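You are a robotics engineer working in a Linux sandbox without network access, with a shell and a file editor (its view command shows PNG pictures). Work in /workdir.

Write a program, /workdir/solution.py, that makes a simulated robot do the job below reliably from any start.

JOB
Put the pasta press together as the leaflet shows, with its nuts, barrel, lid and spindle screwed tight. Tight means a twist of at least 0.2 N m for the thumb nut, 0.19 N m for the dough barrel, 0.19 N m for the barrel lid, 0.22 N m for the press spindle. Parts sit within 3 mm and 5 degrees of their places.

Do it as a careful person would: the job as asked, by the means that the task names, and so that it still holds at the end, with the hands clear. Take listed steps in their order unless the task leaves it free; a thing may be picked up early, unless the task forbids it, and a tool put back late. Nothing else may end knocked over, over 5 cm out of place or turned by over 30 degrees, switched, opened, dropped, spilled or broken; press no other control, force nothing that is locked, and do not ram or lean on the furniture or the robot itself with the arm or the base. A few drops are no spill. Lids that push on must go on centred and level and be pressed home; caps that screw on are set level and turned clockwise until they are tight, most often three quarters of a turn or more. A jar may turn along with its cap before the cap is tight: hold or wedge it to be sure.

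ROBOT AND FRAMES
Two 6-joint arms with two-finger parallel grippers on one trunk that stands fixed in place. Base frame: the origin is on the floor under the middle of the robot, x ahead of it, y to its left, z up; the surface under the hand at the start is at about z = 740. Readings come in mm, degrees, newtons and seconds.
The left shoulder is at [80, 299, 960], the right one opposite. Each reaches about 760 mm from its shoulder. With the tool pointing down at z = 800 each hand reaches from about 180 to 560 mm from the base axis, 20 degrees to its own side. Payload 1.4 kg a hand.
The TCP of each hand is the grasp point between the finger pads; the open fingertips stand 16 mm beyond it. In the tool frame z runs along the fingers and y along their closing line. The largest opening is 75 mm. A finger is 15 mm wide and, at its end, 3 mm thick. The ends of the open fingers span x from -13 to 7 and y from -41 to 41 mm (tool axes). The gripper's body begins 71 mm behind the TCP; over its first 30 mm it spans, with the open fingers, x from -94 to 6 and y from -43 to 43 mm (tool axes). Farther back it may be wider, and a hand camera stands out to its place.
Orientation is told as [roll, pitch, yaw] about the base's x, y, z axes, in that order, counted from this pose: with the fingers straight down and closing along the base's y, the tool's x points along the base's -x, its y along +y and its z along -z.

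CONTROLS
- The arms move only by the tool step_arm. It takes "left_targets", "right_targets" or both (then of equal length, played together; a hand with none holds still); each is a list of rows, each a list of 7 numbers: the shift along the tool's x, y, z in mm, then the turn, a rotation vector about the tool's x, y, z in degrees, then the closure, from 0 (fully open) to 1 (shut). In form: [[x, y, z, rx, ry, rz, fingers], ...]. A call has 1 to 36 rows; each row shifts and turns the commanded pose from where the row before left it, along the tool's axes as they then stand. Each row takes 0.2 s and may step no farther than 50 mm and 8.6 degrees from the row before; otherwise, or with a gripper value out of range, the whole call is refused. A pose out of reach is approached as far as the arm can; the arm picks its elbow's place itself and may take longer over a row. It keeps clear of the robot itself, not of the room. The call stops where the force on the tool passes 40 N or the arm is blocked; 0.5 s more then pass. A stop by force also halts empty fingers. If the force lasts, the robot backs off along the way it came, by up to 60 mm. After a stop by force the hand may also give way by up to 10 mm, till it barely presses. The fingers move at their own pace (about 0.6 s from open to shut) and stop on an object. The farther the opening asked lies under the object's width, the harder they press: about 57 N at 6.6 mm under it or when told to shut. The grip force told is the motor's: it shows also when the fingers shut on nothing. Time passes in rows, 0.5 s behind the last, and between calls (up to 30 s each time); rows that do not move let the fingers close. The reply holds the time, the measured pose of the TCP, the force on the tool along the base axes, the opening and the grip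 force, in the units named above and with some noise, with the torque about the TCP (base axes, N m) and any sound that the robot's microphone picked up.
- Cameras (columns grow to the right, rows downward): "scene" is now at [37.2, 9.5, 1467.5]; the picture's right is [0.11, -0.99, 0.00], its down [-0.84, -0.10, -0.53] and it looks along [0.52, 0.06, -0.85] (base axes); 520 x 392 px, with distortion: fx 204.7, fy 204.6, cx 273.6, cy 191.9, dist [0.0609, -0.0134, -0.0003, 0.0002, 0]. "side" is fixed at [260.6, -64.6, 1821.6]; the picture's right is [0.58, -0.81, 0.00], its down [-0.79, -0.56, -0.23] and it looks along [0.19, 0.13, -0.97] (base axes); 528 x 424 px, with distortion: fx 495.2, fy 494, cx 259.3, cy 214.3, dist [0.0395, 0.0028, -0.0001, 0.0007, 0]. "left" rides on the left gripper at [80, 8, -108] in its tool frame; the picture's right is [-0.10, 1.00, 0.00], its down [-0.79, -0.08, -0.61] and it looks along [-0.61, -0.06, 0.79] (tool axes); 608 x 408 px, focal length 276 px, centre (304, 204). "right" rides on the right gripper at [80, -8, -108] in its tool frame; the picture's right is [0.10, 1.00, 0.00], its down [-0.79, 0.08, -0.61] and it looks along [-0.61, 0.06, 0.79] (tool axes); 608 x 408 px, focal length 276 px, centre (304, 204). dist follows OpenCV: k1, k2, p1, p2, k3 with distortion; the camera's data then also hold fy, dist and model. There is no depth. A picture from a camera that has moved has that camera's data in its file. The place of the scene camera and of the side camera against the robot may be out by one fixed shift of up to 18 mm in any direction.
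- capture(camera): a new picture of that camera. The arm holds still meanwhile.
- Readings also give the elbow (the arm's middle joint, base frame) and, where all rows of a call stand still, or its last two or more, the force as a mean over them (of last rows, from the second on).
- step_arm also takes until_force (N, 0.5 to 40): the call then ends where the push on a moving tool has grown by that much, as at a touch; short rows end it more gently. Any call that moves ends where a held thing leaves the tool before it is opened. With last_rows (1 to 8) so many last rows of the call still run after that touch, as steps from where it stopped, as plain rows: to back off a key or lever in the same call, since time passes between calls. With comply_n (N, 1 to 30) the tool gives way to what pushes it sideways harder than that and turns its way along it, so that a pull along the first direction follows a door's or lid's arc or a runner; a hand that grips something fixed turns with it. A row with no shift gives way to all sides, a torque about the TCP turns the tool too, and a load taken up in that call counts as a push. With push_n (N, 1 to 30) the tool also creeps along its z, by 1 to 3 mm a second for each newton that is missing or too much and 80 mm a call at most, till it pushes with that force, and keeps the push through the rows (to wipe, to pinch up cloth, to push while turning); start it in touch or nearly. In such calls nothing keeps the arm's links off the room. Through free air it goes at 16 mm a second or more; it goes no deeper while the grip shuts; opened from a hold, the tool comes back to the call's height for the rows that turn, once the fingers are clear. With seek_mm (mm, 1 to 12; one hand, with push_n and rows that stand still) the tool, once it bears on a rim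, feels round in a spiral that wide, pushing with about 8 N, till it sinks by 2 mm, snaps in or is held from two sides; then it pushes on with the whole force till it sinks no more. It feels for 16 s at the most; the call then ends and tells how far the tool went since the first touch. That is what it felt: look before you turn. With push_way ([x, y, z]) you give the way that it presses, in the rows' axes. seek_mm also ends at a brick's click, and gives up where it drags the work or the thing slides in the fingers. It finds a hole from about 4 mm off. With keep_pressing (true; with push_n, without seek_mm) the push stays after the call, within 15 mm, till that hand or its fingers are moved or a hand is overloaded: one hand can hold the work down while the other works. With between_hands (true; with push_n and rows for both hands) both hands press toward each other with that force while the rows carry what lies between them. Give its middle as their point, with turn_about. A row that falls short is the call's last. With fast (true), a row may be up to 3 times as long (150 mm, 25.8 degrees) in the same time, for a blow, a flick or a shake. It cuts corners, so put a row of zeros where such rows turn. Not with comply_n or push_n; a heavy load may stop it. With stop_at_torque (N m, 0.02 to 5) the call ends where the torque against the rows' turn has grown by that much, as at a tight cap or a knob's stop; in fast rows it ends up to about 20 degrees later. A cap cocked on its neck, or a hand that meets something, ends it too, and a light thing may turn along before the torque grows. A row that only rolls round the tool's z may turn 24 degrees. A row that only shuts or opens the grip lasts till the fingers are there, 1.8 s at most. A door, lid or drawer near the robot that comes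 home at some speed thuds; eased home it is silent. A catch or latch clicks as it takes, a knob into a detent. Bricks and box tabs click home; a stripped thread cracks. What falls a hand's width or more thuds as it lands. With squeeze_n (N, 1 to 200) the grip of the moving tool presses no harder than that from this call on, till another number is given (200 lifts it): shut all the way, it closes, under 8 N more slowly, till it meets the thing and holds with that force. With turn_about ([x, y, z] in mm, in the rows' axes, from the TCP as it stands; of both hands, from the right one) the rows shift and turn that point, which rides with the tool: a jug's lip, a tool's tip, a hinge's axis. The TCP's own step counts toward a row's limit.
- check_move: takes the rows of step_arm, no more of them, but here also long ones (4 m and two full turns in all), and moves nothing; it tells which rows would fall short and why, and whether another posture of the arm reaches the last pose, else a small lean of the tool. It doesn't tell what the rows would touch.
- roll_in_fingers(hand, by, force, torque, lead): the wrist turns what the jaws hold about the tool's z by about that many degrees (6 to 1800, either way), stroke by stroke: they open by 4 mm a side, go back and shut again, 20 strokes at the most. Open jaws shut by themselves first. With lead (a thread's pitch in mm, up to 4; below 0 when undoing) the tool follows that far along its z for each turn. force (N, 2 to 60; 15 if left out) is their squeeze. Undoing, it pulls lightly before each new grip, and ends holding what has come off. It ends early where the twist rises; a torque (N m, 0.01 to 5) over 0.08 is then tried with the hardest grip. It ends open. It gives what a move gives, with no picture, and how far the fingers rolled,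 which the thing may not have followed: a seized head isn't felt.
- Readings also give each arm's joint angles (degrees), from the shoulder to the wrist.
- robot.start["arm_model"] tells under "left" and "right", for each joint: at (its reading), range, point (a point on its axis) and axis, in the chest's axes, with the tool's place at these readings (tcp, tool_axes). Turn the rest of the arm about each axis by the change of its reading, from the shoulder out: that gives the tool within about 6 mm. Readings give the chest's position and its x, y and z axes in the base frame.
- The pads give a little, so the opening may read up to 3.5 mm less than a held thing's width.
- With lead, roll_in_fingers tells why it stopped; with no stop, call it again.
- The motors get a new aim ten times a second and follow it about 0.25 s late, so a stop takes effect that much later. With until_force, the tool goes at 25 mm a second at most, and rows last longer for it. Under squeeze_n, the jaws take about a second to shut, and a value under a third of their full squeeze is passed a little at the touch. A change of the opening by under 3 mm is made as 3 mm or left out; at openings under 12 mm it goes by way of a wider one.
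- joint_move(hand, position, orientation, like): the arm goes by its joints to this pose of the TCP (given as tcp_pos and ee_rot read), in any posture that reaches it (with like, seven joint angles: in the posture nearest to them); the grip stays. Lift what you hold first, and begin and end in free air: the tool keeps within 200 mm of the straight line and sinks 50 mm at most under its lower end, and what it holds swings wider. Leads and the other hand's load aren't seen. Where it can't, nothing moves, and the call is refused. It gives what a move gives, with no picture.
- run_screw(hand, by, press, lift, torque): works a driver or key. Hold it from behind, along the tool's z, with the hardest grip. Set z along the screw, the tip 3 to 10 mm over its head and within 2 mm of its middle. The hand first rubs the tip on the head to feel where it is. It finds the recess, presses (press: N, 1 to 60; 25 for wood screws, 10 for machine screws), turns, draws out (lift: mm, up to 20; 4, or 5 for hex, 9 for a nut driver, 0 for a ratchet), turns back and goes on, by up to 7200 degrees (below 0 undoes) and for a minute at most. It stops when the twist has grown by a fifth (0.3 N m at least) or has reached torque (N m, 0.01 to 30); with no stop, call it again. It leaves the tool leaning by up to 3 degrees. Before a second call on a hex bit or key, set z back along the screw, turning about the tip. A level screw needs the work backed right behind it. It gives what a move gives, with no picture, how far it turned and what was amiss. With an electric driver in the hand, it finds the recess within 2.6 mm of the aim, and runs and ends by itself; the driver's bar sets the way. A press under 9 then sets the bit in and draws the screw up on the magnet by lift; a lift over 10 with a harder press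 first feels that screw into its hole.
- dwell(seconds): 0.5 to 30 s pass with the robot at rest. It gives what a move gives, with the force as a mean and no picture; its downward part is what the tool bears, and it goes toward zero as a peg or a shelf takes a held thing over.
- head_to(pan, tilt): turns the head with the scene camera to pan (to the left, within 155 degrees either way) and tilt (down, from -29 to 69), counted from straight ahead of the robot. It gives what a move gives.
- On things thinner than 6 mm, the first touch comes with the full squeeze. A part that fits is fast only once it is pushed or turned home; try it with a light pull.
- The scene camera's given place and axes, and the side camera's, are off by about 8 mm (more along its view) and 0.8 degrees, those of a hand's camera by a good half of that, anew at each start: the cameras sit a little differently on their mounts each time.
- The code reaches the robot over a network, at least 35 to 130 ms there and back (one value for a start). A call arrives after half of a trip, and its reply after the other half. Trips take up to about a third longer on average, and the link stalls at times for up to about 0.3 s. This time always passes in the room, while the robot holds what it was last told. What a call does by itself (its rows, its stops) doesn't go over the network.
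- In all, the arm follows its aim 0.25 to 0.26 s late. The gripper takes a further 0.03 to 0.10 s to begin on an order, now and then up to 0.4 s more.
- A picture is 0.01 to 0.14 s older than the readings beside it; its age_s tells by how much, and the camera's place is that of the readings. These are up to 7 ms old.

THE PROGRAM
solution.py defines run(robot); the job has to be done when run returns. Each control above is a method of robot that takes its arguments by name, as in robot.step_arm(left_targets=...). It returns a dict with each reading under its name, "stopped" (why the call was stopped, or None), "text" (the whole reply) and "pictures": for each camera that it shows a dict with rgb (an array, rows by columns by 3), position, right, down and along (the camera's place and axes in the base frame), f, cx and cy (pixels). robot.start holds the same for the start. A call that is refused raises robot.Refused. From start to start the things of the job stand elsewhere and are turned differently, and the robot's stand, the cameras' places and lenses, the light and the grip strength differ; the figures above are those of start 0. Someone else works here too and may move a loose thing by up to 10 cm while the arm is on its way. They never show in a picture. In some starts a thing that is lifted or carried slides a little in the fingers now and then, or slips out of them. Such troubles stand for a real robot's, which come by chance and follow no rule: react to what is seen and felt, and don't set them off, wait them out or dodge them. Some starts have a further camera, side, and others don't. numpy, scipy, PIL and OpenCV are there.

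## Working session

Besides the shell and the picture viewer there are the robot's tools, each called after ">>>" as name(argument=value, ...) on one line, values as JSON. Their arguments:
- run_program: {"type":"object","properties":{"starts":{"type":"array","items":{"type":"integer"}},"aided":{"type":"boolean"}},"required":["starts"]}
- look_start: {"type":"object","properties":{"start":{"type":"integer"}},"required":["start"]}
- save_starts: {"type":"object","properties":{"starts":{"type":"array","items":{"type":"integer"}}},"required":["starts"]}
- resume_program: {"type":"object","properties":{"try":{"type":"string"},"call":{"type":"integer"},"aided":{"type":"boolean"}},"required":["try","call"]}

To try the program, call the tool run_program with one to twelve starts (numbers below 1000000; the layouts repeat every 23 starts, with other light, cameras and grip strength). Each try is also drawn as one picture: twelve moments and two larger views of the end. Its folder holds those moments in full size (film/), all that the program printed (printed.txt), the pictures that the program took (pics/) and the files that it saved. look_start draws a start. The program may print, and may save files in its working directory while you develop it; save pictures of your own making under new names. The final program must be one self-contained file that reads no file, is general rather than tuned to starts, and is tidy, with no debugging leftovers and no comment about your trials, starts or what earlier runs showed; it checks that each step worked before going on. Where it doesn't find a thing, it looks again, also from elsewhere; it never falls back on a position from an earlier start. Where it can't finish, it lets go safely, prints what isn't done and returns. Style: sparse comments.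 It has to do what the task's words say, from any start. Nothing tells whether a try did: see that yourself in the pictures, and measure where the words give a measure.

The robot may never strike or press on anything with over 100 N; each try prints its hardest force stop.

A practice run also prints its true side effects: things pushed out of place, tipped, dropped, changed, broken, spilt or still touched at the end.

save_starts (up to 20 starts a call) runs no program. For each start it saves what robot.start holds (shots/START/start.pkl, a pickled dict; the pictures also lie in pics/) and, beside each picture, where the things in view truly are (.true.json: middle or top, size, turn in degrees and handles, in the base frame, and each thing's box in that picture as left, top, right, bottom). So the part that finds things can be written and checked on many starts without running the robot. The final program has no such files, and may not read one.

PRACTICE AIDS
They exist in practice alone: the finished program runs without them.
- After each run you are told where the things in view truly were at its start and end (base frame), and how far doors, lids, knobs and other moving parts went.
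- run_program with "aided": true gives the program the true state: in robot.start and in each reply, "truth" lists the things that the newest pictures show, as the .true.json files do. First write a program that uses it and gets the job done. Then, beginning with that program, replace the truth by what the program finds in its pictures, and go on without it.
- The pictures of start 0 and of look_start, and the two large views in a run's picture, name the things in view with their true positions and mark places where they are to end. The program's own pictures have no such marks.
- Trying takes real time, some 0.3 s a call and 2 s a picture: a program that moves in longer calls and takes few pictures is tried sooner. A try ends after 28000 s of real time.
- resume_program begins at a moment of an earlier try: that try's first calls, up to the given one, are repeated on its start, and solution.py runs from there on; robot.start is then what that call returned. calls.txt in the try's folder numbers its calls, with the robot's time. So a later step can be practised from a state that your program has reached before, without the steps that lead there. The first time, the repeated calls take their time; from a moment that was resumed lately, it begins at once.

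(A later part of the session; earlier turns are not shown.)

```bash
cd /workdir/dev; wc -l src/*.py; cat src/a_geometry.py src/b_shapes.py src/c_vision.py
```

```text
  170 src/a_geometry.py
  116 src/b_shapes.py
  336 src/c_vision.py
  128 src/d_finding.py
  305 src/e_arm.py
  234 src/f_plans.py
  302 src/g_hands.py
  307 src/h_job.py
 1898 total
"""Assembles the pasta press with the two arms, guided by the hand cameras. Units: mm, degrees."""
from collections import namedtuple
from functools import cache
from itertools import product

import cv2
import numpy as np
from numpy.linalg import norm
from scipy.spatial.transform import Rotation

TABLE = 740.0
SIDES = {"left": 1, "right": -1}
UP = np.array([0.0, 0.0, 1.0])


class Setback(Exception):
    """A step did not work."""


# ---------------------------------------------------------------- frames

def turn(vector):
    return cv2.Rodrigues(np.radians(np.asarray(vector, float)))[0]


def turn_of(R):
    return Rotation.from_matrix(R).as_rotvec(degrees=True)


def rx(angle):
    c, s = np.cos(np.radians(angle)), np.sin(np.radians(angle))
    return np.array([[1, 0, 0], [0, c, -s], [0, s, c]])


def ry(angle):
    c, s = np.cos(np.radians(angle)), np.sin(np.radians(angle))
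    return np.array([[c, 0, s], [0, 1, 0], [-s, 0, c]])


def rz(angle):
    c, s = np.cos(np.radians(angle)), np.sin(np.radians(angle))
    return np.array([[c, -s, 0], [s, c, 0], [0, 0, 1]])


def frame(R=np.eye(3), p=(0, 0, 0)):
    T = np.eye(4)
    T[:3, :3], T[:3, 3] = R, p
    return T


def shift(*p):
    return frame(p=p)


def nudge(six):
    return frame(turn(six[3:]), six[:3])


def inv(T):
    return frame(T[:3, :3].T, -T[:3, :3].T @ T[:3, 3])


def apply(T, points):
    return np.asarray(points, float) @ T[:3, :3].T + T[:3, 3]


def cross(a, b):
    return np.array([a[1] * b[2] - a[2] * b[1], a[2] * b[0] - a[0] * b[2], a[0] * b[1] - a[1] * b[0]])


def heading(v):
    return np.degrees(np.arctan2(v[1], v[0]))


def lean(T):
    return np.degrees(np.arccos(np.clip(T[2, 2], -1, 1)))


def wrap(angle, period=360):
    return (angle + period / 2) % period - period / 2


@cache
def circle(radius, count, phase=0):
    a = np.radians(phase + 360 * np.arange(count) / count)
    return radius * np.c_[np.cos(a), np.sin(a)]


# ---------------------------------------------------------------- arm kinematics

DOWN = np.diag([-1.0, 1.0, -1.0])
UPPER, FORE, WRIST, HAND = 264.0, np.array([-60.0, 0, 245]), 74.0, np.array([44.0, 0, 166.3])
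BEND = np.degrees(np.arctan2(-FORE[0], FORE[2]))
LOWEST, HIGHEST = np.array([-120, -85, BEND + 12, -86, -86, -116]), np.array([120, 115, 170, 86, 86, 116])


def shoulder(side):
    return np.array([60.0, 300.0 * side, 960.0])


def pointing(yaw, tilt=0):
    """Tool axes with the fingers down, leaning forward by tilt, and turned by yaw."""
    return rz(yaw) @ ry(-tilt) @ DOWN


def links(side, q):
    """The elbow, the two wrist joints and the tool's frame at joint angles q."""
    R = rz(q[0])
    elbow = shoulder(side) + R @ (ry(q[1]) @ [0, 0, UPPER] + [20, 0, 0])
    R = R @ ry(q[1] + q[2])
    first = elbow + R @ FORE
    R = R @ ry(q[3])
    second = first + R[:, 2] * WRIST
    R = R @ rx(q[4]) @ rz(q[5])
    return elbow, first, second, frame(R, second + R @ HAND)


def forward(side, q):
    return links(side, q)[3]


def inverse(side, T):
    """Joint angles for a tool frame, or None beyond the arm's length."""
    w = T[:3, 3] - T[:3, :3] @ HAND - shoulder(side)
    swing = heading(w)
    M = rz(-swing) @ T[:3, :3]
    pitch = np.degrees(np.arctan2(M[0, 2], M[2, 2])) % 360
    aside = -np.degrees(np.arcsin(np.clip(M[1, 2], -1, 1)))
    roll = heading(((ry(pitch) @ rx(aside)).T @ M)[:, 0])
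    out = np.hypot(w[0], w[1]) - 20 - WRIST * np.sin(np.radians(pitch))
    up = w[2] - WRIST * np.cos(np.radians(pitch))
    fore = norm(FORE)
    c = (out ** 2 + up ** 2 - UPPER ** 2 - fore ** 2) / (2 * UPPER * fore)
    if abs(c) > 1:
        return None
    fold = np.arccos(c)
    upper = np.degrees(np.arctan2(out, up) - np.arctan2(fore * np.sin(fold), UPPER + fore * c))
    elbow = np.degrees(fold) + BEND
    return np.array([swing, upper, elbow, pitch - upper - elbow, aside, roll])


def spare(q):
    """How many degrees q keeps from the joint limits."""
    return -99.0 if q is None else min((q - LOWEST).min(), (HIGHEST - q).min())


# An arm's errors: joint offsets, sag, backlash, shoulder place, camera mount and a local rest.
OFFSET, SAG, PLAY, STAND, MOUNT, REST = (slice(0, 6), slice(6, 9), slice(9, 15), slice(15, 21),
                                         slice(21, 27), slice(27, 33))
ERROR_MEAN = np.r_[np.zeros(6), .5, 1.2, 4, .18, .08, .03, .1, .15, .1, 0, 0, 0, 0, -.5, np.zeros(13)]
ERROR_SPREAD = np.r_[.4, .7, .9, 3, 2, 3, .5, 1.2, 3, .06, .06, .05, .2, .08, .25, 10, 6, 5, .3, .5, .3,
                     4, 4, 4, .35, .35, .35, .6, .6, .5, .13, .13, .13]


def levers(q):
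    """The arm's weight about its three level joints."""
    own = np.sin(np.radians([q[1], q[1] + q[2] - BEND, q[1] + q[2] + q[3]])) * [.79, .4, .11]
    return np.cumsum(own[::-1])[::-1]


def true_tool(side, q, lag, errors, rest=1.0):
    """Where the tool truly is when the joints read q and trail their command by lag."""
    q = q + errors[OFFSET] + errors[PLAY] * np.clip(lag / [.4, 1, 1, 1, .6, 1], -1, 1)
    q[1:4] += errors[SAG] * levers(q)
    stand = shift(*shoulder(side)) @ nudge(errors[STAND]) @ shift(*-shoulder(side))
    return stand @ forward(side, q) @ nudge(rest * errors[REST])


def mount(side, errors):
    return frame(rz(90 + 5.6 * side) @ rx(-37.75), [79.9, 7.8 * side, -107.7]) @ nudge(errors[MOUNT])


# ---------------------------------------------------------------- the parts

class Shape:
    """Edges and bulk of a part in its own frame, whose origin is the middle of its foot."""

    def __init__(self, rings=(), bars=(), tubes=(), patches=(), period=0):
        self.rings = rings      # x, y, radius, z, and for an arc its middle's heading and half its angle
        self.bars = bars        # one end, other end, radius
        self.tubes = tubes      # x, y, inner radius, outer radius, foot, top
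        self.patches = patches  # colour, inner radius, outer radius, z
        self.period = period    # the turn after which it looks the same; 0 if round
        self.radius = max((np.hypot(t[0], t[1]) + t[3] for t in tubes), default=0)
        self.core = self.radius if self.radius > 80 else min(self.radius, 33)
        self.height = max((t[5] for t in tubes), default=0)


def post(radius, foot, top, x=0, y=0):
    return (x, y, foot), (x, y, top), radius


RODS = circle(66, 3, 90)
ARM_EDGES = [(rz(a) @ [y, 36, 7.8], rz(a) @ [y, 57, 7.8], 0) for a in (0, 120, 240) for y in (-10, 10)]
DISC = Shape([(0, 0, 81.6, 11.2), (0, 0, 81.7, 1)], [], [(0, 0, 0, 81.6, 0, 11.2)], [("red", 40, 78, 12)])
SHAPES = {
    "base": Shape(DISC.rings + [(x, y, 3.5, 95) for x, y in RODS], [post(4, 14, 93, x, y) for x, y in RODS],
                  DISC.tubes + [(x, y, 0, 3.7, 0, 95) for x, y in RODS], DISC.patches, 120),
    "dish": Shape([(0, 0, 49.8, 26), (0, 0, 46.2, 26), (0, 0, 46.2, 6)], [],
                  [(0, 0, 46.2, 49.8, 21, 26), (0, 0, 0, 31, 0, 9), (0, 0, 43, 46.2, 6, 21), (0, 0, 0, 45, 6, 9)],
                  [("white", 0, 44, 26)]),
    "leg": Shape([(0, 0, 10.9, 60), (0, 0, 4.5, 60), (0, 0, 10.9, 0)], [post(10.9, 0, 60)],
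                 [(0, 0, 0, 10.9, 0, 60)], [("wood", 6, 10, 60), ("dark", 0, 3, 60)]),
    "plate": Shape([ring for x, y in RODS for ring in ((x, y, 4.75, 7.8), (x, y, 12.9, 7.8, heading((x, y)), 125),
                                                       (0, 0, 34, 7.7, heading((-x, -y)), 41))]
                   + [(0, 0, 22.7, 17.3), (0, 0, 24.8, 17.3)],
                   ARM_EDGES,
                   [(0, 0, 22.7, 24.8, 0, 17.3), (0, 0, 19, 34, 0, 7.7)]
                   + [(k * x, k * y, 0, r, 0, 7.8) for x, y in RODS for k, r in ((1, 12.9), (.66, 10))],
                   [("steel", 24, 32, 10)], 120),
    "nut": Shape([(0, 0, 13.3, 14), (0, 0, 4, 14), (0, 0, 13.5, 4)], [], [(0, 0, 0, 13.3, 4, 14), (0, 0, 0, 7, 0, 4)],
                 [("brass", 6, 12, 14), ("dark", 0, 2.5, 14)]),
    "die": Shape([(0, 0, 21, 17.5), (0, 0, 21.5, 0)] + [(x, y, 4, 17.5) for x, y in circle(12.5, 6)], [],
                 [(0, 0, 0, 21.5, 0, 17.5)], [("brass", 17, 20, 18), ("brass", 0, 7, 18), ("spotted", 11, 14, 18)], 60),
    "barrel": Shape([(0, 0, 22.6, 77), (0, 0, 28.8, 68)], [],
                    [(0, 0, 22.6, 25.5, 0, 77), (0, 0, 22.6, 28.8, 0, 68)],
                    [("steel", 23, 26, 77), ("dark", 0, 19, 77)]),
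    "piston": Shape([(0, 0, 21.8, 19.3), (0, 0, 22, 0), (0, 0, 6.5, 41)], [post(7, 20, 40)],
                    [(0, 0, 0, 21.8, 0, 19.3), (0, 0, 0, 6.5, 0, 41)], [("white", 0, 19, 20)]),
    "lid": Shape([(0, 0, 29, 16), (0, 0, 29, 0), (0, 0, 5.2, 21)], [],
                 [(0, 0, 0, 29, 0, 16), (0, 0, 0, 12, 0, 21)], [("red", 8, 26, 16)]),
    "spindle": Shape([(0, 0, 11.8, 55)], [((13 * s, 0, 44), (31 * s, 0, 44), 6) for s in (1, -1)] + [post(4.5, 3, 31)],
                     [(0, 0, 0, 4.3, 0, 33), (0, 0, 0, 12, 33, 55)] + [(x, 0, 0, 5.5, 39, 49) for x in (-27, -17, 17, 27)],
                     [("steel", 0, 10, 55)], 180),
    "holder": Shape([(0, 0, 5.7, 30), (0, 0, 27.6, 28.5), (0, 0, 27.6, 0)], [], [(0, 0, 0, 27.6, 0, 28.5)],
                    [("wood", 9, 25, 30), ("dark", 0, 3.5, 30)]),
}

# A finger's corners in the tool frame; y counts outward from its pad.
FINGER = np.array([[8.2, 0, 11.4], [7.3, 2.4, 13.3], [5, 1.7, 16.5], [-2.1, 0, 16.5], [-4, 2, 16.5], [-17.9, 0, -2],
                   [-47.8, 0, -48], [8.5, 0, -64], [8.9, 6.4, -16], [9.1, 21.8, -53], [8, 23.5, -64]])


def finger_edges(gap):
    ends = [(FINGER[1], FINGER[8]), (FINGER[8], FINGER[9]), (FINGER[0], FINGER[1])]
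    if gap > 60:
        ends += [(FINGER[3], FINGER[5]), (FINGER[5], FINGER[6])]
    return Shape(bars=[((a + [0, gap / 2, 0]) * [1, s, 1], (b + [0, gap / 2, 0]) * [1, s, 1], 0)
                       for a, b in ends for s in (1, -1)])


def hidden(points, eye, tubes, skin=.35):
    """Which points the tubes hide from the eye."""
    out = np.zeros(len(points), bool)
    d = eye - points
    dz = np.where(abs(d[:, 2]) < 1e-6, 1e-6, d[:, 2])
    a = (d[:, :2] ** 2).sum(1) + 1e-9
    for x, y, inner, outer, foot, top in tubes:
        p = points[:, :2] - [x, y]
        t0, t1 = (foot + skin - points[:, 2]) / dz, (top - skin - points[:, 2]) / dz
        b, c = (p * d[:, :2]).sum(1), (p ** 2).sum(1)
        root = np.sqrt(np.maximum(b * b - a * (c - (outer - skin) ** 2), 0))
        enter = np.maximum(np.maximum(np.minimum(t0, t1), (-b - root) / a), 0)
        leave = np.minimum(np.minimum(np.maximum(t0, t1), (root - b) / a), 1)
        hit = enter < leave
        if inner:
            far = np.maximum(c + 2 * b * enter + a * enter ** 2, c + 2 * b * leave + a * leave ** 2)
            hit &= far > (inner + skin) ** 2
        out |= hit
    return out


def outline(shape, eye, step):
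    """Points on the shape's edges as seen from the eye, and the edges' directions there."""
    points, ways = [], []
    for x, y, radius, z, *arc in shape.rings:
        spokes = circle(1, int(np.clip(6.3 * radius / step, 10, 90)))
        if arc:
            spokes = spokes[abs(wrap(heading(spokes.T) - arc[0])) < arc[1]]
        points.append(np.c_[radius * spokes + [x, y], np.full(len(spokes), z)])
        ways.append(np.c_[-spokes[:, 1], spokes[:, 0], np.zeros(len(spokes))])
    for a, b, radius in shape.bars:
        a, way = np.array(a, float), np.subtract(b, a)
        axis = way / norm(way)
        off = eye - a - axis * ((eye - a) @ axis)
        if norm(off) < 1.5 * radius + 1:
            continue
        seen = norm(way) * norm(off) / norm(eye - a)
        along = a + np.linspace(0, 1, int(np.clip(seen / step, 2, 20)) + 2)[1:-1, None] * way
        c = radius / norm(off)
        for s in (1, -1) if radius else (1,):
            points.append(along + c * (c * off + s * np.sqrt(1 - c * c) * cross(axis, off)))
            ways.append(np.tile(axis, (len(along), 1)))
    points, ways = np.concatenate(points), np.concatenate(ways)
    shown = ~hidden(points, eye, shape.tubes)
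    return points[shown], ways[shown]


# ---------------------------------------------------------------- pictures

MAP_CORNER, MAP_SIZE, CELL = np.array([110.0, -690.0]), (375, 640), 2.0
SCATTER = np.random.default_rng(0).normal(size=(1200, 6))


def ramp(value, low, high):
    return np.clip((value - low) / (high - low), 0, 1)


class Picture:
    """A hand camera's picture with the readings of its arm."""

    def __init__(self, shot, side, q, lag, gap):
        self.side, self.q, self.lag, self.gap = side, q, lag, gap
        self.f, self.centre = shot["f"], np.array([shot["cx"], shot["cy"]]) - .5
        self.image = cv2.GaussianBlur(np.float32(shot["rgb"][:300]), (0, 0), .7)  # below lies the gripper
        dx, dy = (cv2.Sobel(self.image, -1, i, 1 - i, scale=1 / 8) for i in (1, 0))
        self.slopes = np.dstack([(dx * dx).sum(2), (dx * dy).sum(2), (dy * dy).sum(2)])
        self.camera = self.on_tool = self.clear = self.maps = None

    def prepare(self, camera, on_tool):
        self.camera, self.on_tool = camera, on_tool
        fingers = np.zeros(self.image.shape[:2], np.uint8)
        for s in (1, -1):
            corners = self.pixels(apply(inv(on_tool), (FINGER + [0, self.gap / 2, 0]) * [1, s, 1]))
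            for part in (corners[:9], corners[6:]):
                cv2.fillConvexPoly(fingers, cv2.convexHull(np.round(part).astype(np.int32)), 1)
        self.clear = 1 - cv2.dilate(fingers, np.ones((7, 7), np.uint8))
        self.clear[-3:] = self.clear[:3] = self.clear[:, :3] = self.clear[:, -3:] = 0

    def colour(self, name):
        """How much each pixel is of that colour, from 0 to 255, judged against the table's."""
        if self.maps is None:
            log = np.log(self.image + 8)
            tones = np.dstack([log[..., 0] - log[..., 1], log[..., 2] - log[..., 1], log[..., 1]])
            wooden = (tones[..., 0] - tones[..., 1] > .22) & (tones[..., 1] < -.1) & (self.clear > 0)
            a, b, light = cv2.split(tones - np.median(tones[wooden] if wooden.any() else tones[0], 0))
            grey = ramp(b - a, .2, .4)
            maps = dict(red=ramp(a, .15, .35), steel=grey * ramp(light, -1.3, -.9), white=grey * ramp(light, -.2, .05),
                        brass=ramp(-b - 1.4 * a, .12, .25), dark=ramp(-light, .2, .55),
                        spotted=ramp(cv2.morphologyEx(light, cv2.MORPH_BLACKHAT, np.ones((15, 15))), .2, .5),
                        wood=ramp(-np.hypot(a, b), -.2, -.1) * ramp(light, -.6, -.35))
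            maps["spotted"] = cv2.dilate(maps["spotted"], np.ones((3, 3)))
            self.maps = {key: np.uint8(255 * value) for key, value in maps.items()}
        return self.maps[name]

    def from_above(self, image, z):
        """The picture laid on the level plane at height z, in the cells of the table's map."""
        back = inv(self.camera) @ shift(*MAP_CORNER, z) @ np.diag([CELL, CELL, 1, 1])
        K = np.array([[self.f, 0, self.centre[0]], [0, self.f, self.centre[1]], [0, 0, 1]])
        flat = cv2.warpPerspective(image, K @ back[:3, [1, 0, 3]], MAP_SIZE[::-1],
                                   flags=cv2.INTER_LINEAR | cv2.WARP_INVERSE_MAP)
        depth = back[2, 0] * np.arange(MAP_SIZE[0])[:, None] + back[2, 1] * np.arange(MAP_SIZE[1]) + back[2, 3]
        return np.float32(flat) * ((depth > 30) & (depth < 600))

    def pixels(self, X):
        return X[..., :2] / np.maximum(X[..., 2:], 1) * self.f + self.centre

    def on_plane(self, pixel, z):
        ray = self.camera[:3, :3] @ np.r_[(pixel - self.centre) / self.f, 1]
        return self.camera[:3, 3] + ray * (z - self.camera[2, 3]) / min(ray[2], -1e-3)

    @staticmethod
    def sample(image, u):
        if not u.size:
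            return np.zeros(u.shape[:-1] + image.shape[2:], image.dtype)
        grid = np.clip(u, -999, 9999).astype(np.float32).reshape(-1, u.shape[-2], 2)
        return cv2.remap(image, grid, None, cv2.INTER_LINEAR).reshape(u.shape[:-1] + image.shape[2:])

    def visible(self, X, blockers):
        shown = (X[:, 2] > 30) & (self.sample(self.clear, self.pixels(X)) > 0)
        for shape, A in blockers:
            back = inv(A)
            shown &= ~hidden(apply(back, X), back[:3, 3], shape.tubes)
        return shown

    def edges(self, shape, A, blockers=None):
        """The visible outline of a shape at A: camera points, pixels and pixel normals."""
        points, ways = outline(shape, inv(A)[:3, 3], 3 * norm(A[:3, 3]) / self.f)
        X, ways = apply(A, points), ways @ A[:3, :3].T
        if blockers is not None:
            shown = self.visible(X, blockers)
            X, ways = X[shown], ways[shown]
        u = self.pixels(X)
        t = self.pixels(X + .1 * ways) - u
        return X, u, np.c_[-t[:, 1], t[:, 0]] / (norm(t, axis=1, keepdims=True) + 1e-9)

    def support(self, u, n):
        """How well the picture's edges follow each point of an outline, up to 1; u may be a stack of outlines."""
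        s = self.sample(self.slopes, u)
        across = s[..., 0] * n[:, 0] ** 2 + 2 * s[..., 1] * n[:, 0] * n[:, 1] + s[..., 2] * n[:, 1] ** 2
        total = s[..., 0] + s[..., 2]
        return (2 * across - total) / (total + 1e-3) * np.sqrt(total) / (np.sqrt(total) + 8)

    def best_shift(self, u, n, spread):
        """The shift of an outline, within the covariance spread, that fits best, and its support."""
        reach = int(min(3 * np.sqrt(spread.diagonal().max()), 45)) + 1
        grid = np.mgrid[-reach:reach + 1, -reach:reach + 1].reshape(2, -1).T
        far = (grid @ np.linalg.inv(spread) * grid).sum(1)
        grid, far = grid[far <= 10], far[far <= 10]
        thin = slice(None, None, 1 + len(u) * len(grid) // 300000)
        scores = self.support(u[thin] + grid[:, None], n[thin]).mean(1)
        best = np.argmax(scores - .008 * far)
        return grid[best], scores[best]

    def best_twist(self, u, n, rates, spread):
        """The change of pose, within the covariance spread, that lays an outline best on the picture's edges."""
        thin = slice(None, None, 1 + len(u) // 100)
        u, n, rates = u[thin], n[thin], rates[thin]
        profiles = self.support(u + np.arange(-14, 14.1, .5)[:, None, None] * n, n)
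        profiles -= .5 * cv2.blur(profiles, (1, 9))
        values, axes = np.linalg.eigh(spread)
        root, draws = axes * np.sqrt(np.maximum(values, 0)), np.zeros((1, 6))
        for width in (1.3, .6, .3, .15):
            draws = draws[np.arange(len(SCATTER)) % len(draws)] + width * SCATTER
            index = np.clip(np.round(2 * draws @ (rates @ root).T + 28), 0, 56).astype(int)
            scores = profiles[index, np.arange(len(u))].mean(1) - .002 * (draws ** 2).sum(1)
            draws = draws[np.argsort(-scores)[:int(30 * width)]]
        return root @ draws[0]

    def edge_offsets(self, u, n, width):
        """How far along its normal the nearest strong edge lies from each point, and how clear it is."""
        steps = np.arange(-np.ceil(2.2 * width) - 1.5, np.ceil(2.2 * width) + 1.6, .5)
        colours = self.sample(self.image, u[:, None] + steps[None, :, None] * n[:, None])
        slope = norm(colours[:, 2:] - colours[:, :-2], axis=2)
        peak = (slope[:, 1:-1] >= slope[:, :-2]) & (slope[:, 1:-1] >= slope[:, 2:])
        i, j = np.arange(len(u)), (np.sqrt(slope[:, 1:-1]) * peak * np.exp(-.5 * (steps[2:-2] / width) ** 2)).argmax(1)
        a, b, c = slope[i, j], slope[i, j + 1], slope[i, j + 2]
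        offsets = steps[j + 2] + .25 * np.clip((a - c) / np.minimum(a - 2 * b + c, -1e-3), -1, 1)
        return offsets, np.clip((b - 2.5) / (2 + colours.mean((1, 2)) / 13), 0, 1) * peak[i, j]


class Thing:
    def __init__(self, kind, index):
        self.kind, self.shape, self.slot = kind, SHAPES[kind], slice(index, index + 6)
        self.parent = None  # None on the table, a side while held, or the thing it is fixed to
        self.axes = np.eye(3)
        self.known = self.fitted = False
        self.match, self.rod = None, 0


class World:
    """One Kalman filter over both arms' errors and the places of all things."""
    COUNTS = dict(base=1, dish=1, leg=3, plate=1, nut=3, die=1, barrel=1, piston=1, lid=1, spindle=1, holder=1)

    def __init__(self):
        size = len(ERROR_MEAN)
        self.slots = {1: np.arange(size), -1: np.arange(size, 2 * size)}
        kinds = [kind for kind, count in self.COUNTS.items() for _ in range(count)]
        self.things = [Thing(kind, 2 * size + 6 * i) for i, kind in enumerate(kinds)]
        self.x = np.r_[ERROR_MEAN, ERROR_MEAN, np.zeros(6 * len(kinds))]
        self.P = np.diag(np.r_[ERROR_SPREAD, ERROR_SPREAD, np.zeros(6 * len(kinds))] ** 2)
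        self.seen_from = {1: np.zeros(6), -1: np.zeros(6)}
        self.strangers = []  # tubes round whatever else stands on the table

    def all(self, kind):
        return [t for t in self.things if t.kind == kind]

    def one(self, kind):
        return self.all(kind)[0]

    def errors(self, side, x=None):
        return (self.x if x is None else x)[self.slots[side]]

    def kept(self, side, q):
        """The share of the local rest that carries over from the last picture to the posture q."""
        return .9 * np.exp(-norm(q - self.seen_from[side]) / 25)

    def tool(self, side, q, lag):
        return true_tool(side, q, lag, self.errors(side), self.kept(side, q) / .9)

    def local(self, thing, x=None):
        six = (self.x if x is None else x)[thing.slot]
        return frame(turn(six[3:]) @ thing.axes, six[:3])

    def pose(self, thing, x=None):
        T = self.local(thing, x)
        return self.pose(thing.parent, x) @ T if isinstance(thing.parent, Thing) else T

    def place(self, thing, T, spread, parent=None):
        thing.parent, thing.axes, thing.known = parent, T[:3, :3].copy(), True
        self.x[thing.slot] = np.r_[T[:3, 3], 0, 0, 0]
        self.P[thing.slot] = self.P[:, thing.slot] = 0
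        self.loosen(thing, spread)

    def stand(self, thing, xy, yaw, spread, yaw_spread=5):
        self.place(thing, frame(rz(yaw), [xy[0], xy[1], TABLE]),
                   [spread, spread, .1, .03, .03, yaw_spread if thing.shape.period else 0])

    def loosen(self, thing, spread):
        self.P[thing.slot, thing.slot] += np.diag(np.square(spread))

    def doubt(self, share):
        """Takes back some certainty before the same pictures are used again."""
        for slot in self.slots.values():
            self.P[slot, slot] += (share * ERROR_SPREAD) ** 2

    def cameras(self, pic, x):
        errors = self.errors(pic.side, x)
        on_tool = mount(pic.side, errors)
        return true_tool(pic.side, pic.q, pic.lag, errors) @ on_tool, on_tool

    def in_camera(self, thing, cameras, x):
        """A thing's frame as the camera has it; None stands for the fingers."""
        if thing is None:
            return inv(cameras[1])
        return inv(cameras[thing.parent in (1, -1)]) @ self.pose(thing, x)

    def twists(self, pic, things, x):
        """For each thing, how its place before the camera changes with the filter's state."""
        here = self.cameras(pic, x)
        moved = [(i, self.cameras(pic, x + .01 * (np.arange(len(x)) == i))) for i in self.slots[pic.side]]
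        out = {}
        for thing in things:
            B, back = np.zeros((6, len(x))), inv(self.in_camera(thing, here, x))
            own = [t for t in (thing, getattr(thing, "parent", None)) if isinstance(t, Thing)]
            changes = [(i, self.in_camera(thing, c, x)) for i, c in moved]
            changes += [(i, self.in_camera(thing, here, x + .01 * (np.arange(len(x)) == i)))
                        for t in own for i in range(t.slot.start, t.slot.stop)]
            for i, A in changes:
                D = A @ back
                B[:, i] = np.r_[D[:3, 3], (D[2, 1] - D[1, 2]) / 2, (D[0, 2] - D[2, 0]) / 2, (D[1, 0] - D[0, 1]) / 2] * 100
            out[thing] = B
        return out

    def scene(self, pic, x=None):
        """The frames of the known things before the camera."""
        cameras = (pic.camera, pic.on_tool) if x is None else self.cameras(pic, x)
        frames = {t: self.in_camera(t, cameras, x) for t in self.things if t.known and t.parent != -pic.side}
        return {t: A for t, A in frames.items() if A[2, 3] > 20}

    @staticmethod
    def blockers(frames, A, shape, but=None):
        def near(t, B):
            apart = norm(cross(A[:3, 3], B[:3, 3])) / max(norm(A[:3, 3]), norm(B[:3, 3]))
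            return apart < shape.radius + shape.height + t.shape.radius + t.shape.height
        return [(t.shape, B) for t, B in frames.items() if t is not but and near(t, B)]

    def find_heading(self, pic, thing):
        """Turns a thing about its axis to where it fits the picture best."""
        pic.prepare(*self.cameras(pic, self.x))
        A = self.in_camera(thing, (pic.camera, pic.on_tool), self.x)

        def support(angle):
            _, u, n = pic.edges(thing.shape, A @ frame(rz(angle)), [])
            return pic.best_shift(u, n, np.eye(2) * (1.5 * pic.f / A[2, 3]) ** 2)[1] if len(u) > 8 else 0

        half = thing.shape.period // 2
        thing.axes = thing.axes @ rz(max(range(-half, half + 1, 3), key=support))

    def observe(self, pic):
        """Fits the known things to a picture. Each thing's match tells how well it fits, None if unseen."""
        rest = self.slots[pic.side][REST]
        kept = self.kept(pic.side, pic.q)
        self.x[rest] *= kept
        self.P[rest] *= kept
        self.P[:, rest] *= kept
        self.P[rest, rest] += (1 - kept ** 2) * ERROR_SPREAD[REST] ** 2
        self.seen_from[pic.side] = pic.q
        pic.prepare(*self.cameras(pic, self.x))
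        for thing in self.things:
            thing.match = None
        frames = self.scene(pic)
        shown = [t for t, A in frames.items()
                 if A[2, 3] < 650 and len(pic.edges(t.shape, A, self.blockers(frames, A, t.shape, t))[0]) >= 12]
        shown.sort(key=lambda t: -t.shape.radius / norm(frames[t][:3, 3]))
        if not any(t.parent == pic.side for t in self.things):
            shown.insert(0, None)
        while shown:
            x, P, matches = self.fit(pic, shown)
            for thing in filter(None, shown):
                thing.match = matches[thing]
            poor = [t for t in shown if matches[t] < .5]
            if not poor:
                self.x, self.P = x, P
                break
            shown.remove(min(poor, key=matches.get))
        pic.prepare(*self.cameras(pic, self.x))

    def outlines(self, pic, things, x):
        frames, cameras = self.scene(pic, x), self.cameras(pic, x)
        for thing in things:
            A = self.in_camera(thing, cameras, x)
            if thing is None:
                X, u, n = pic.edges(finger_edges(pic.gap), A)
                yield thing, X[u[:, 1] < 290], u[u[:, 1] < 290], n[u[:, 1] < 290]
            else:
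                yield thing, *pic.edges(thing.shape, A, self.blockers(frames, A, thing.shape, thing))

    def fit(self, pic, things):
        def rates(X, n):
            G = np.c_[n * pic.f / X[:, 2:], -(n * X[:, :2]).sum(1) * pic.f / X[:, 2] ** 2]
            return np.c_[G, np.cross(X, G)]

        x, P, twists = self.x.copy(), self.P.copy(), self.twists(pic, things, self.x)
        for thing, B in twists.items():
            _, X, u, n = next(self.outlines(pic, [thing], x))
            if len(X) < 8:
                continue
            J = rates(np.tile(X.mean(0), (2, 1)), np.eye(2)) @ B
            spread = J @ P @ J.T
            if spread.trace() > 18:
                step, support = pic.best_shift(u, n, spread)
                if support > .15:
                    gain = P @ J.T @ np.linalg.inv(spread + 4 * np.eye(2))
                    x, P = x + gain @ step, P - gain @ J @ P
                    _, X, u, n = next(self.outlines(pic, [thing], x))
            G, spread = rates(X, n), B @ P @ B.T
            if len(X) >= 8 and (G @ spread * G).sum(1).mean() > .5:
                H = 15 * G.T @ G / len(G)
                gain = P @ B.T @ np.linalg.inv(np.eye(6) + H @ spread) @ H
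                x, P = x + gain @ pic.best_twist(u, n, G, spread), P - gain @ B @ P
        matches = dict.fromkeys(things, 0.0)
        for width in (1.8, 1.3, 1):
            lines = [(t, rates(X, n) @ twists[t], *pic.edge_offsets(u, n, width))
                     for t, X, u, n in self.outlines(pic, things, x) if len(X) >= 8]
            if not lines:
                break
            J, e = np.vstack([line[1] for line in lines]), np.concatenate([line[2] for line in lines])
            # Neighbouring points share their errors, so a thing counts as a few points only.
            w = np.concatenate([line[3] * min(1, 25 / len(line[3])) for line in lines]) / (.45 * width) ** 2
            used = np.flatnonzero(abs(J).sum(0))
            J, before = J[:, used], (x - self.x)
            change = before
            for _ in range(3):
                W = w / (1 + ((e - J @ (change - before)[used]) / (.6 * width)) ** 2)
                H = J.T @ (J * W[:, None])
                gain = self.P[:, used] @ np.linalg.inv(np.eye(len(used)) + H @ self.P[np.ix_(used, used)])
                change = gain @ (J.T @ (W * (e + J @ before[used])))
            x, P = self.x + change, self.P - gain @ H @ self.P[used]
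            for thing, Jt, et, wt in lines:
                matches[thing] = np.mean(wt * (abs(et - Jt @ (change - before)) < 1))
        return x, (P + P.T) / 2, matches
```

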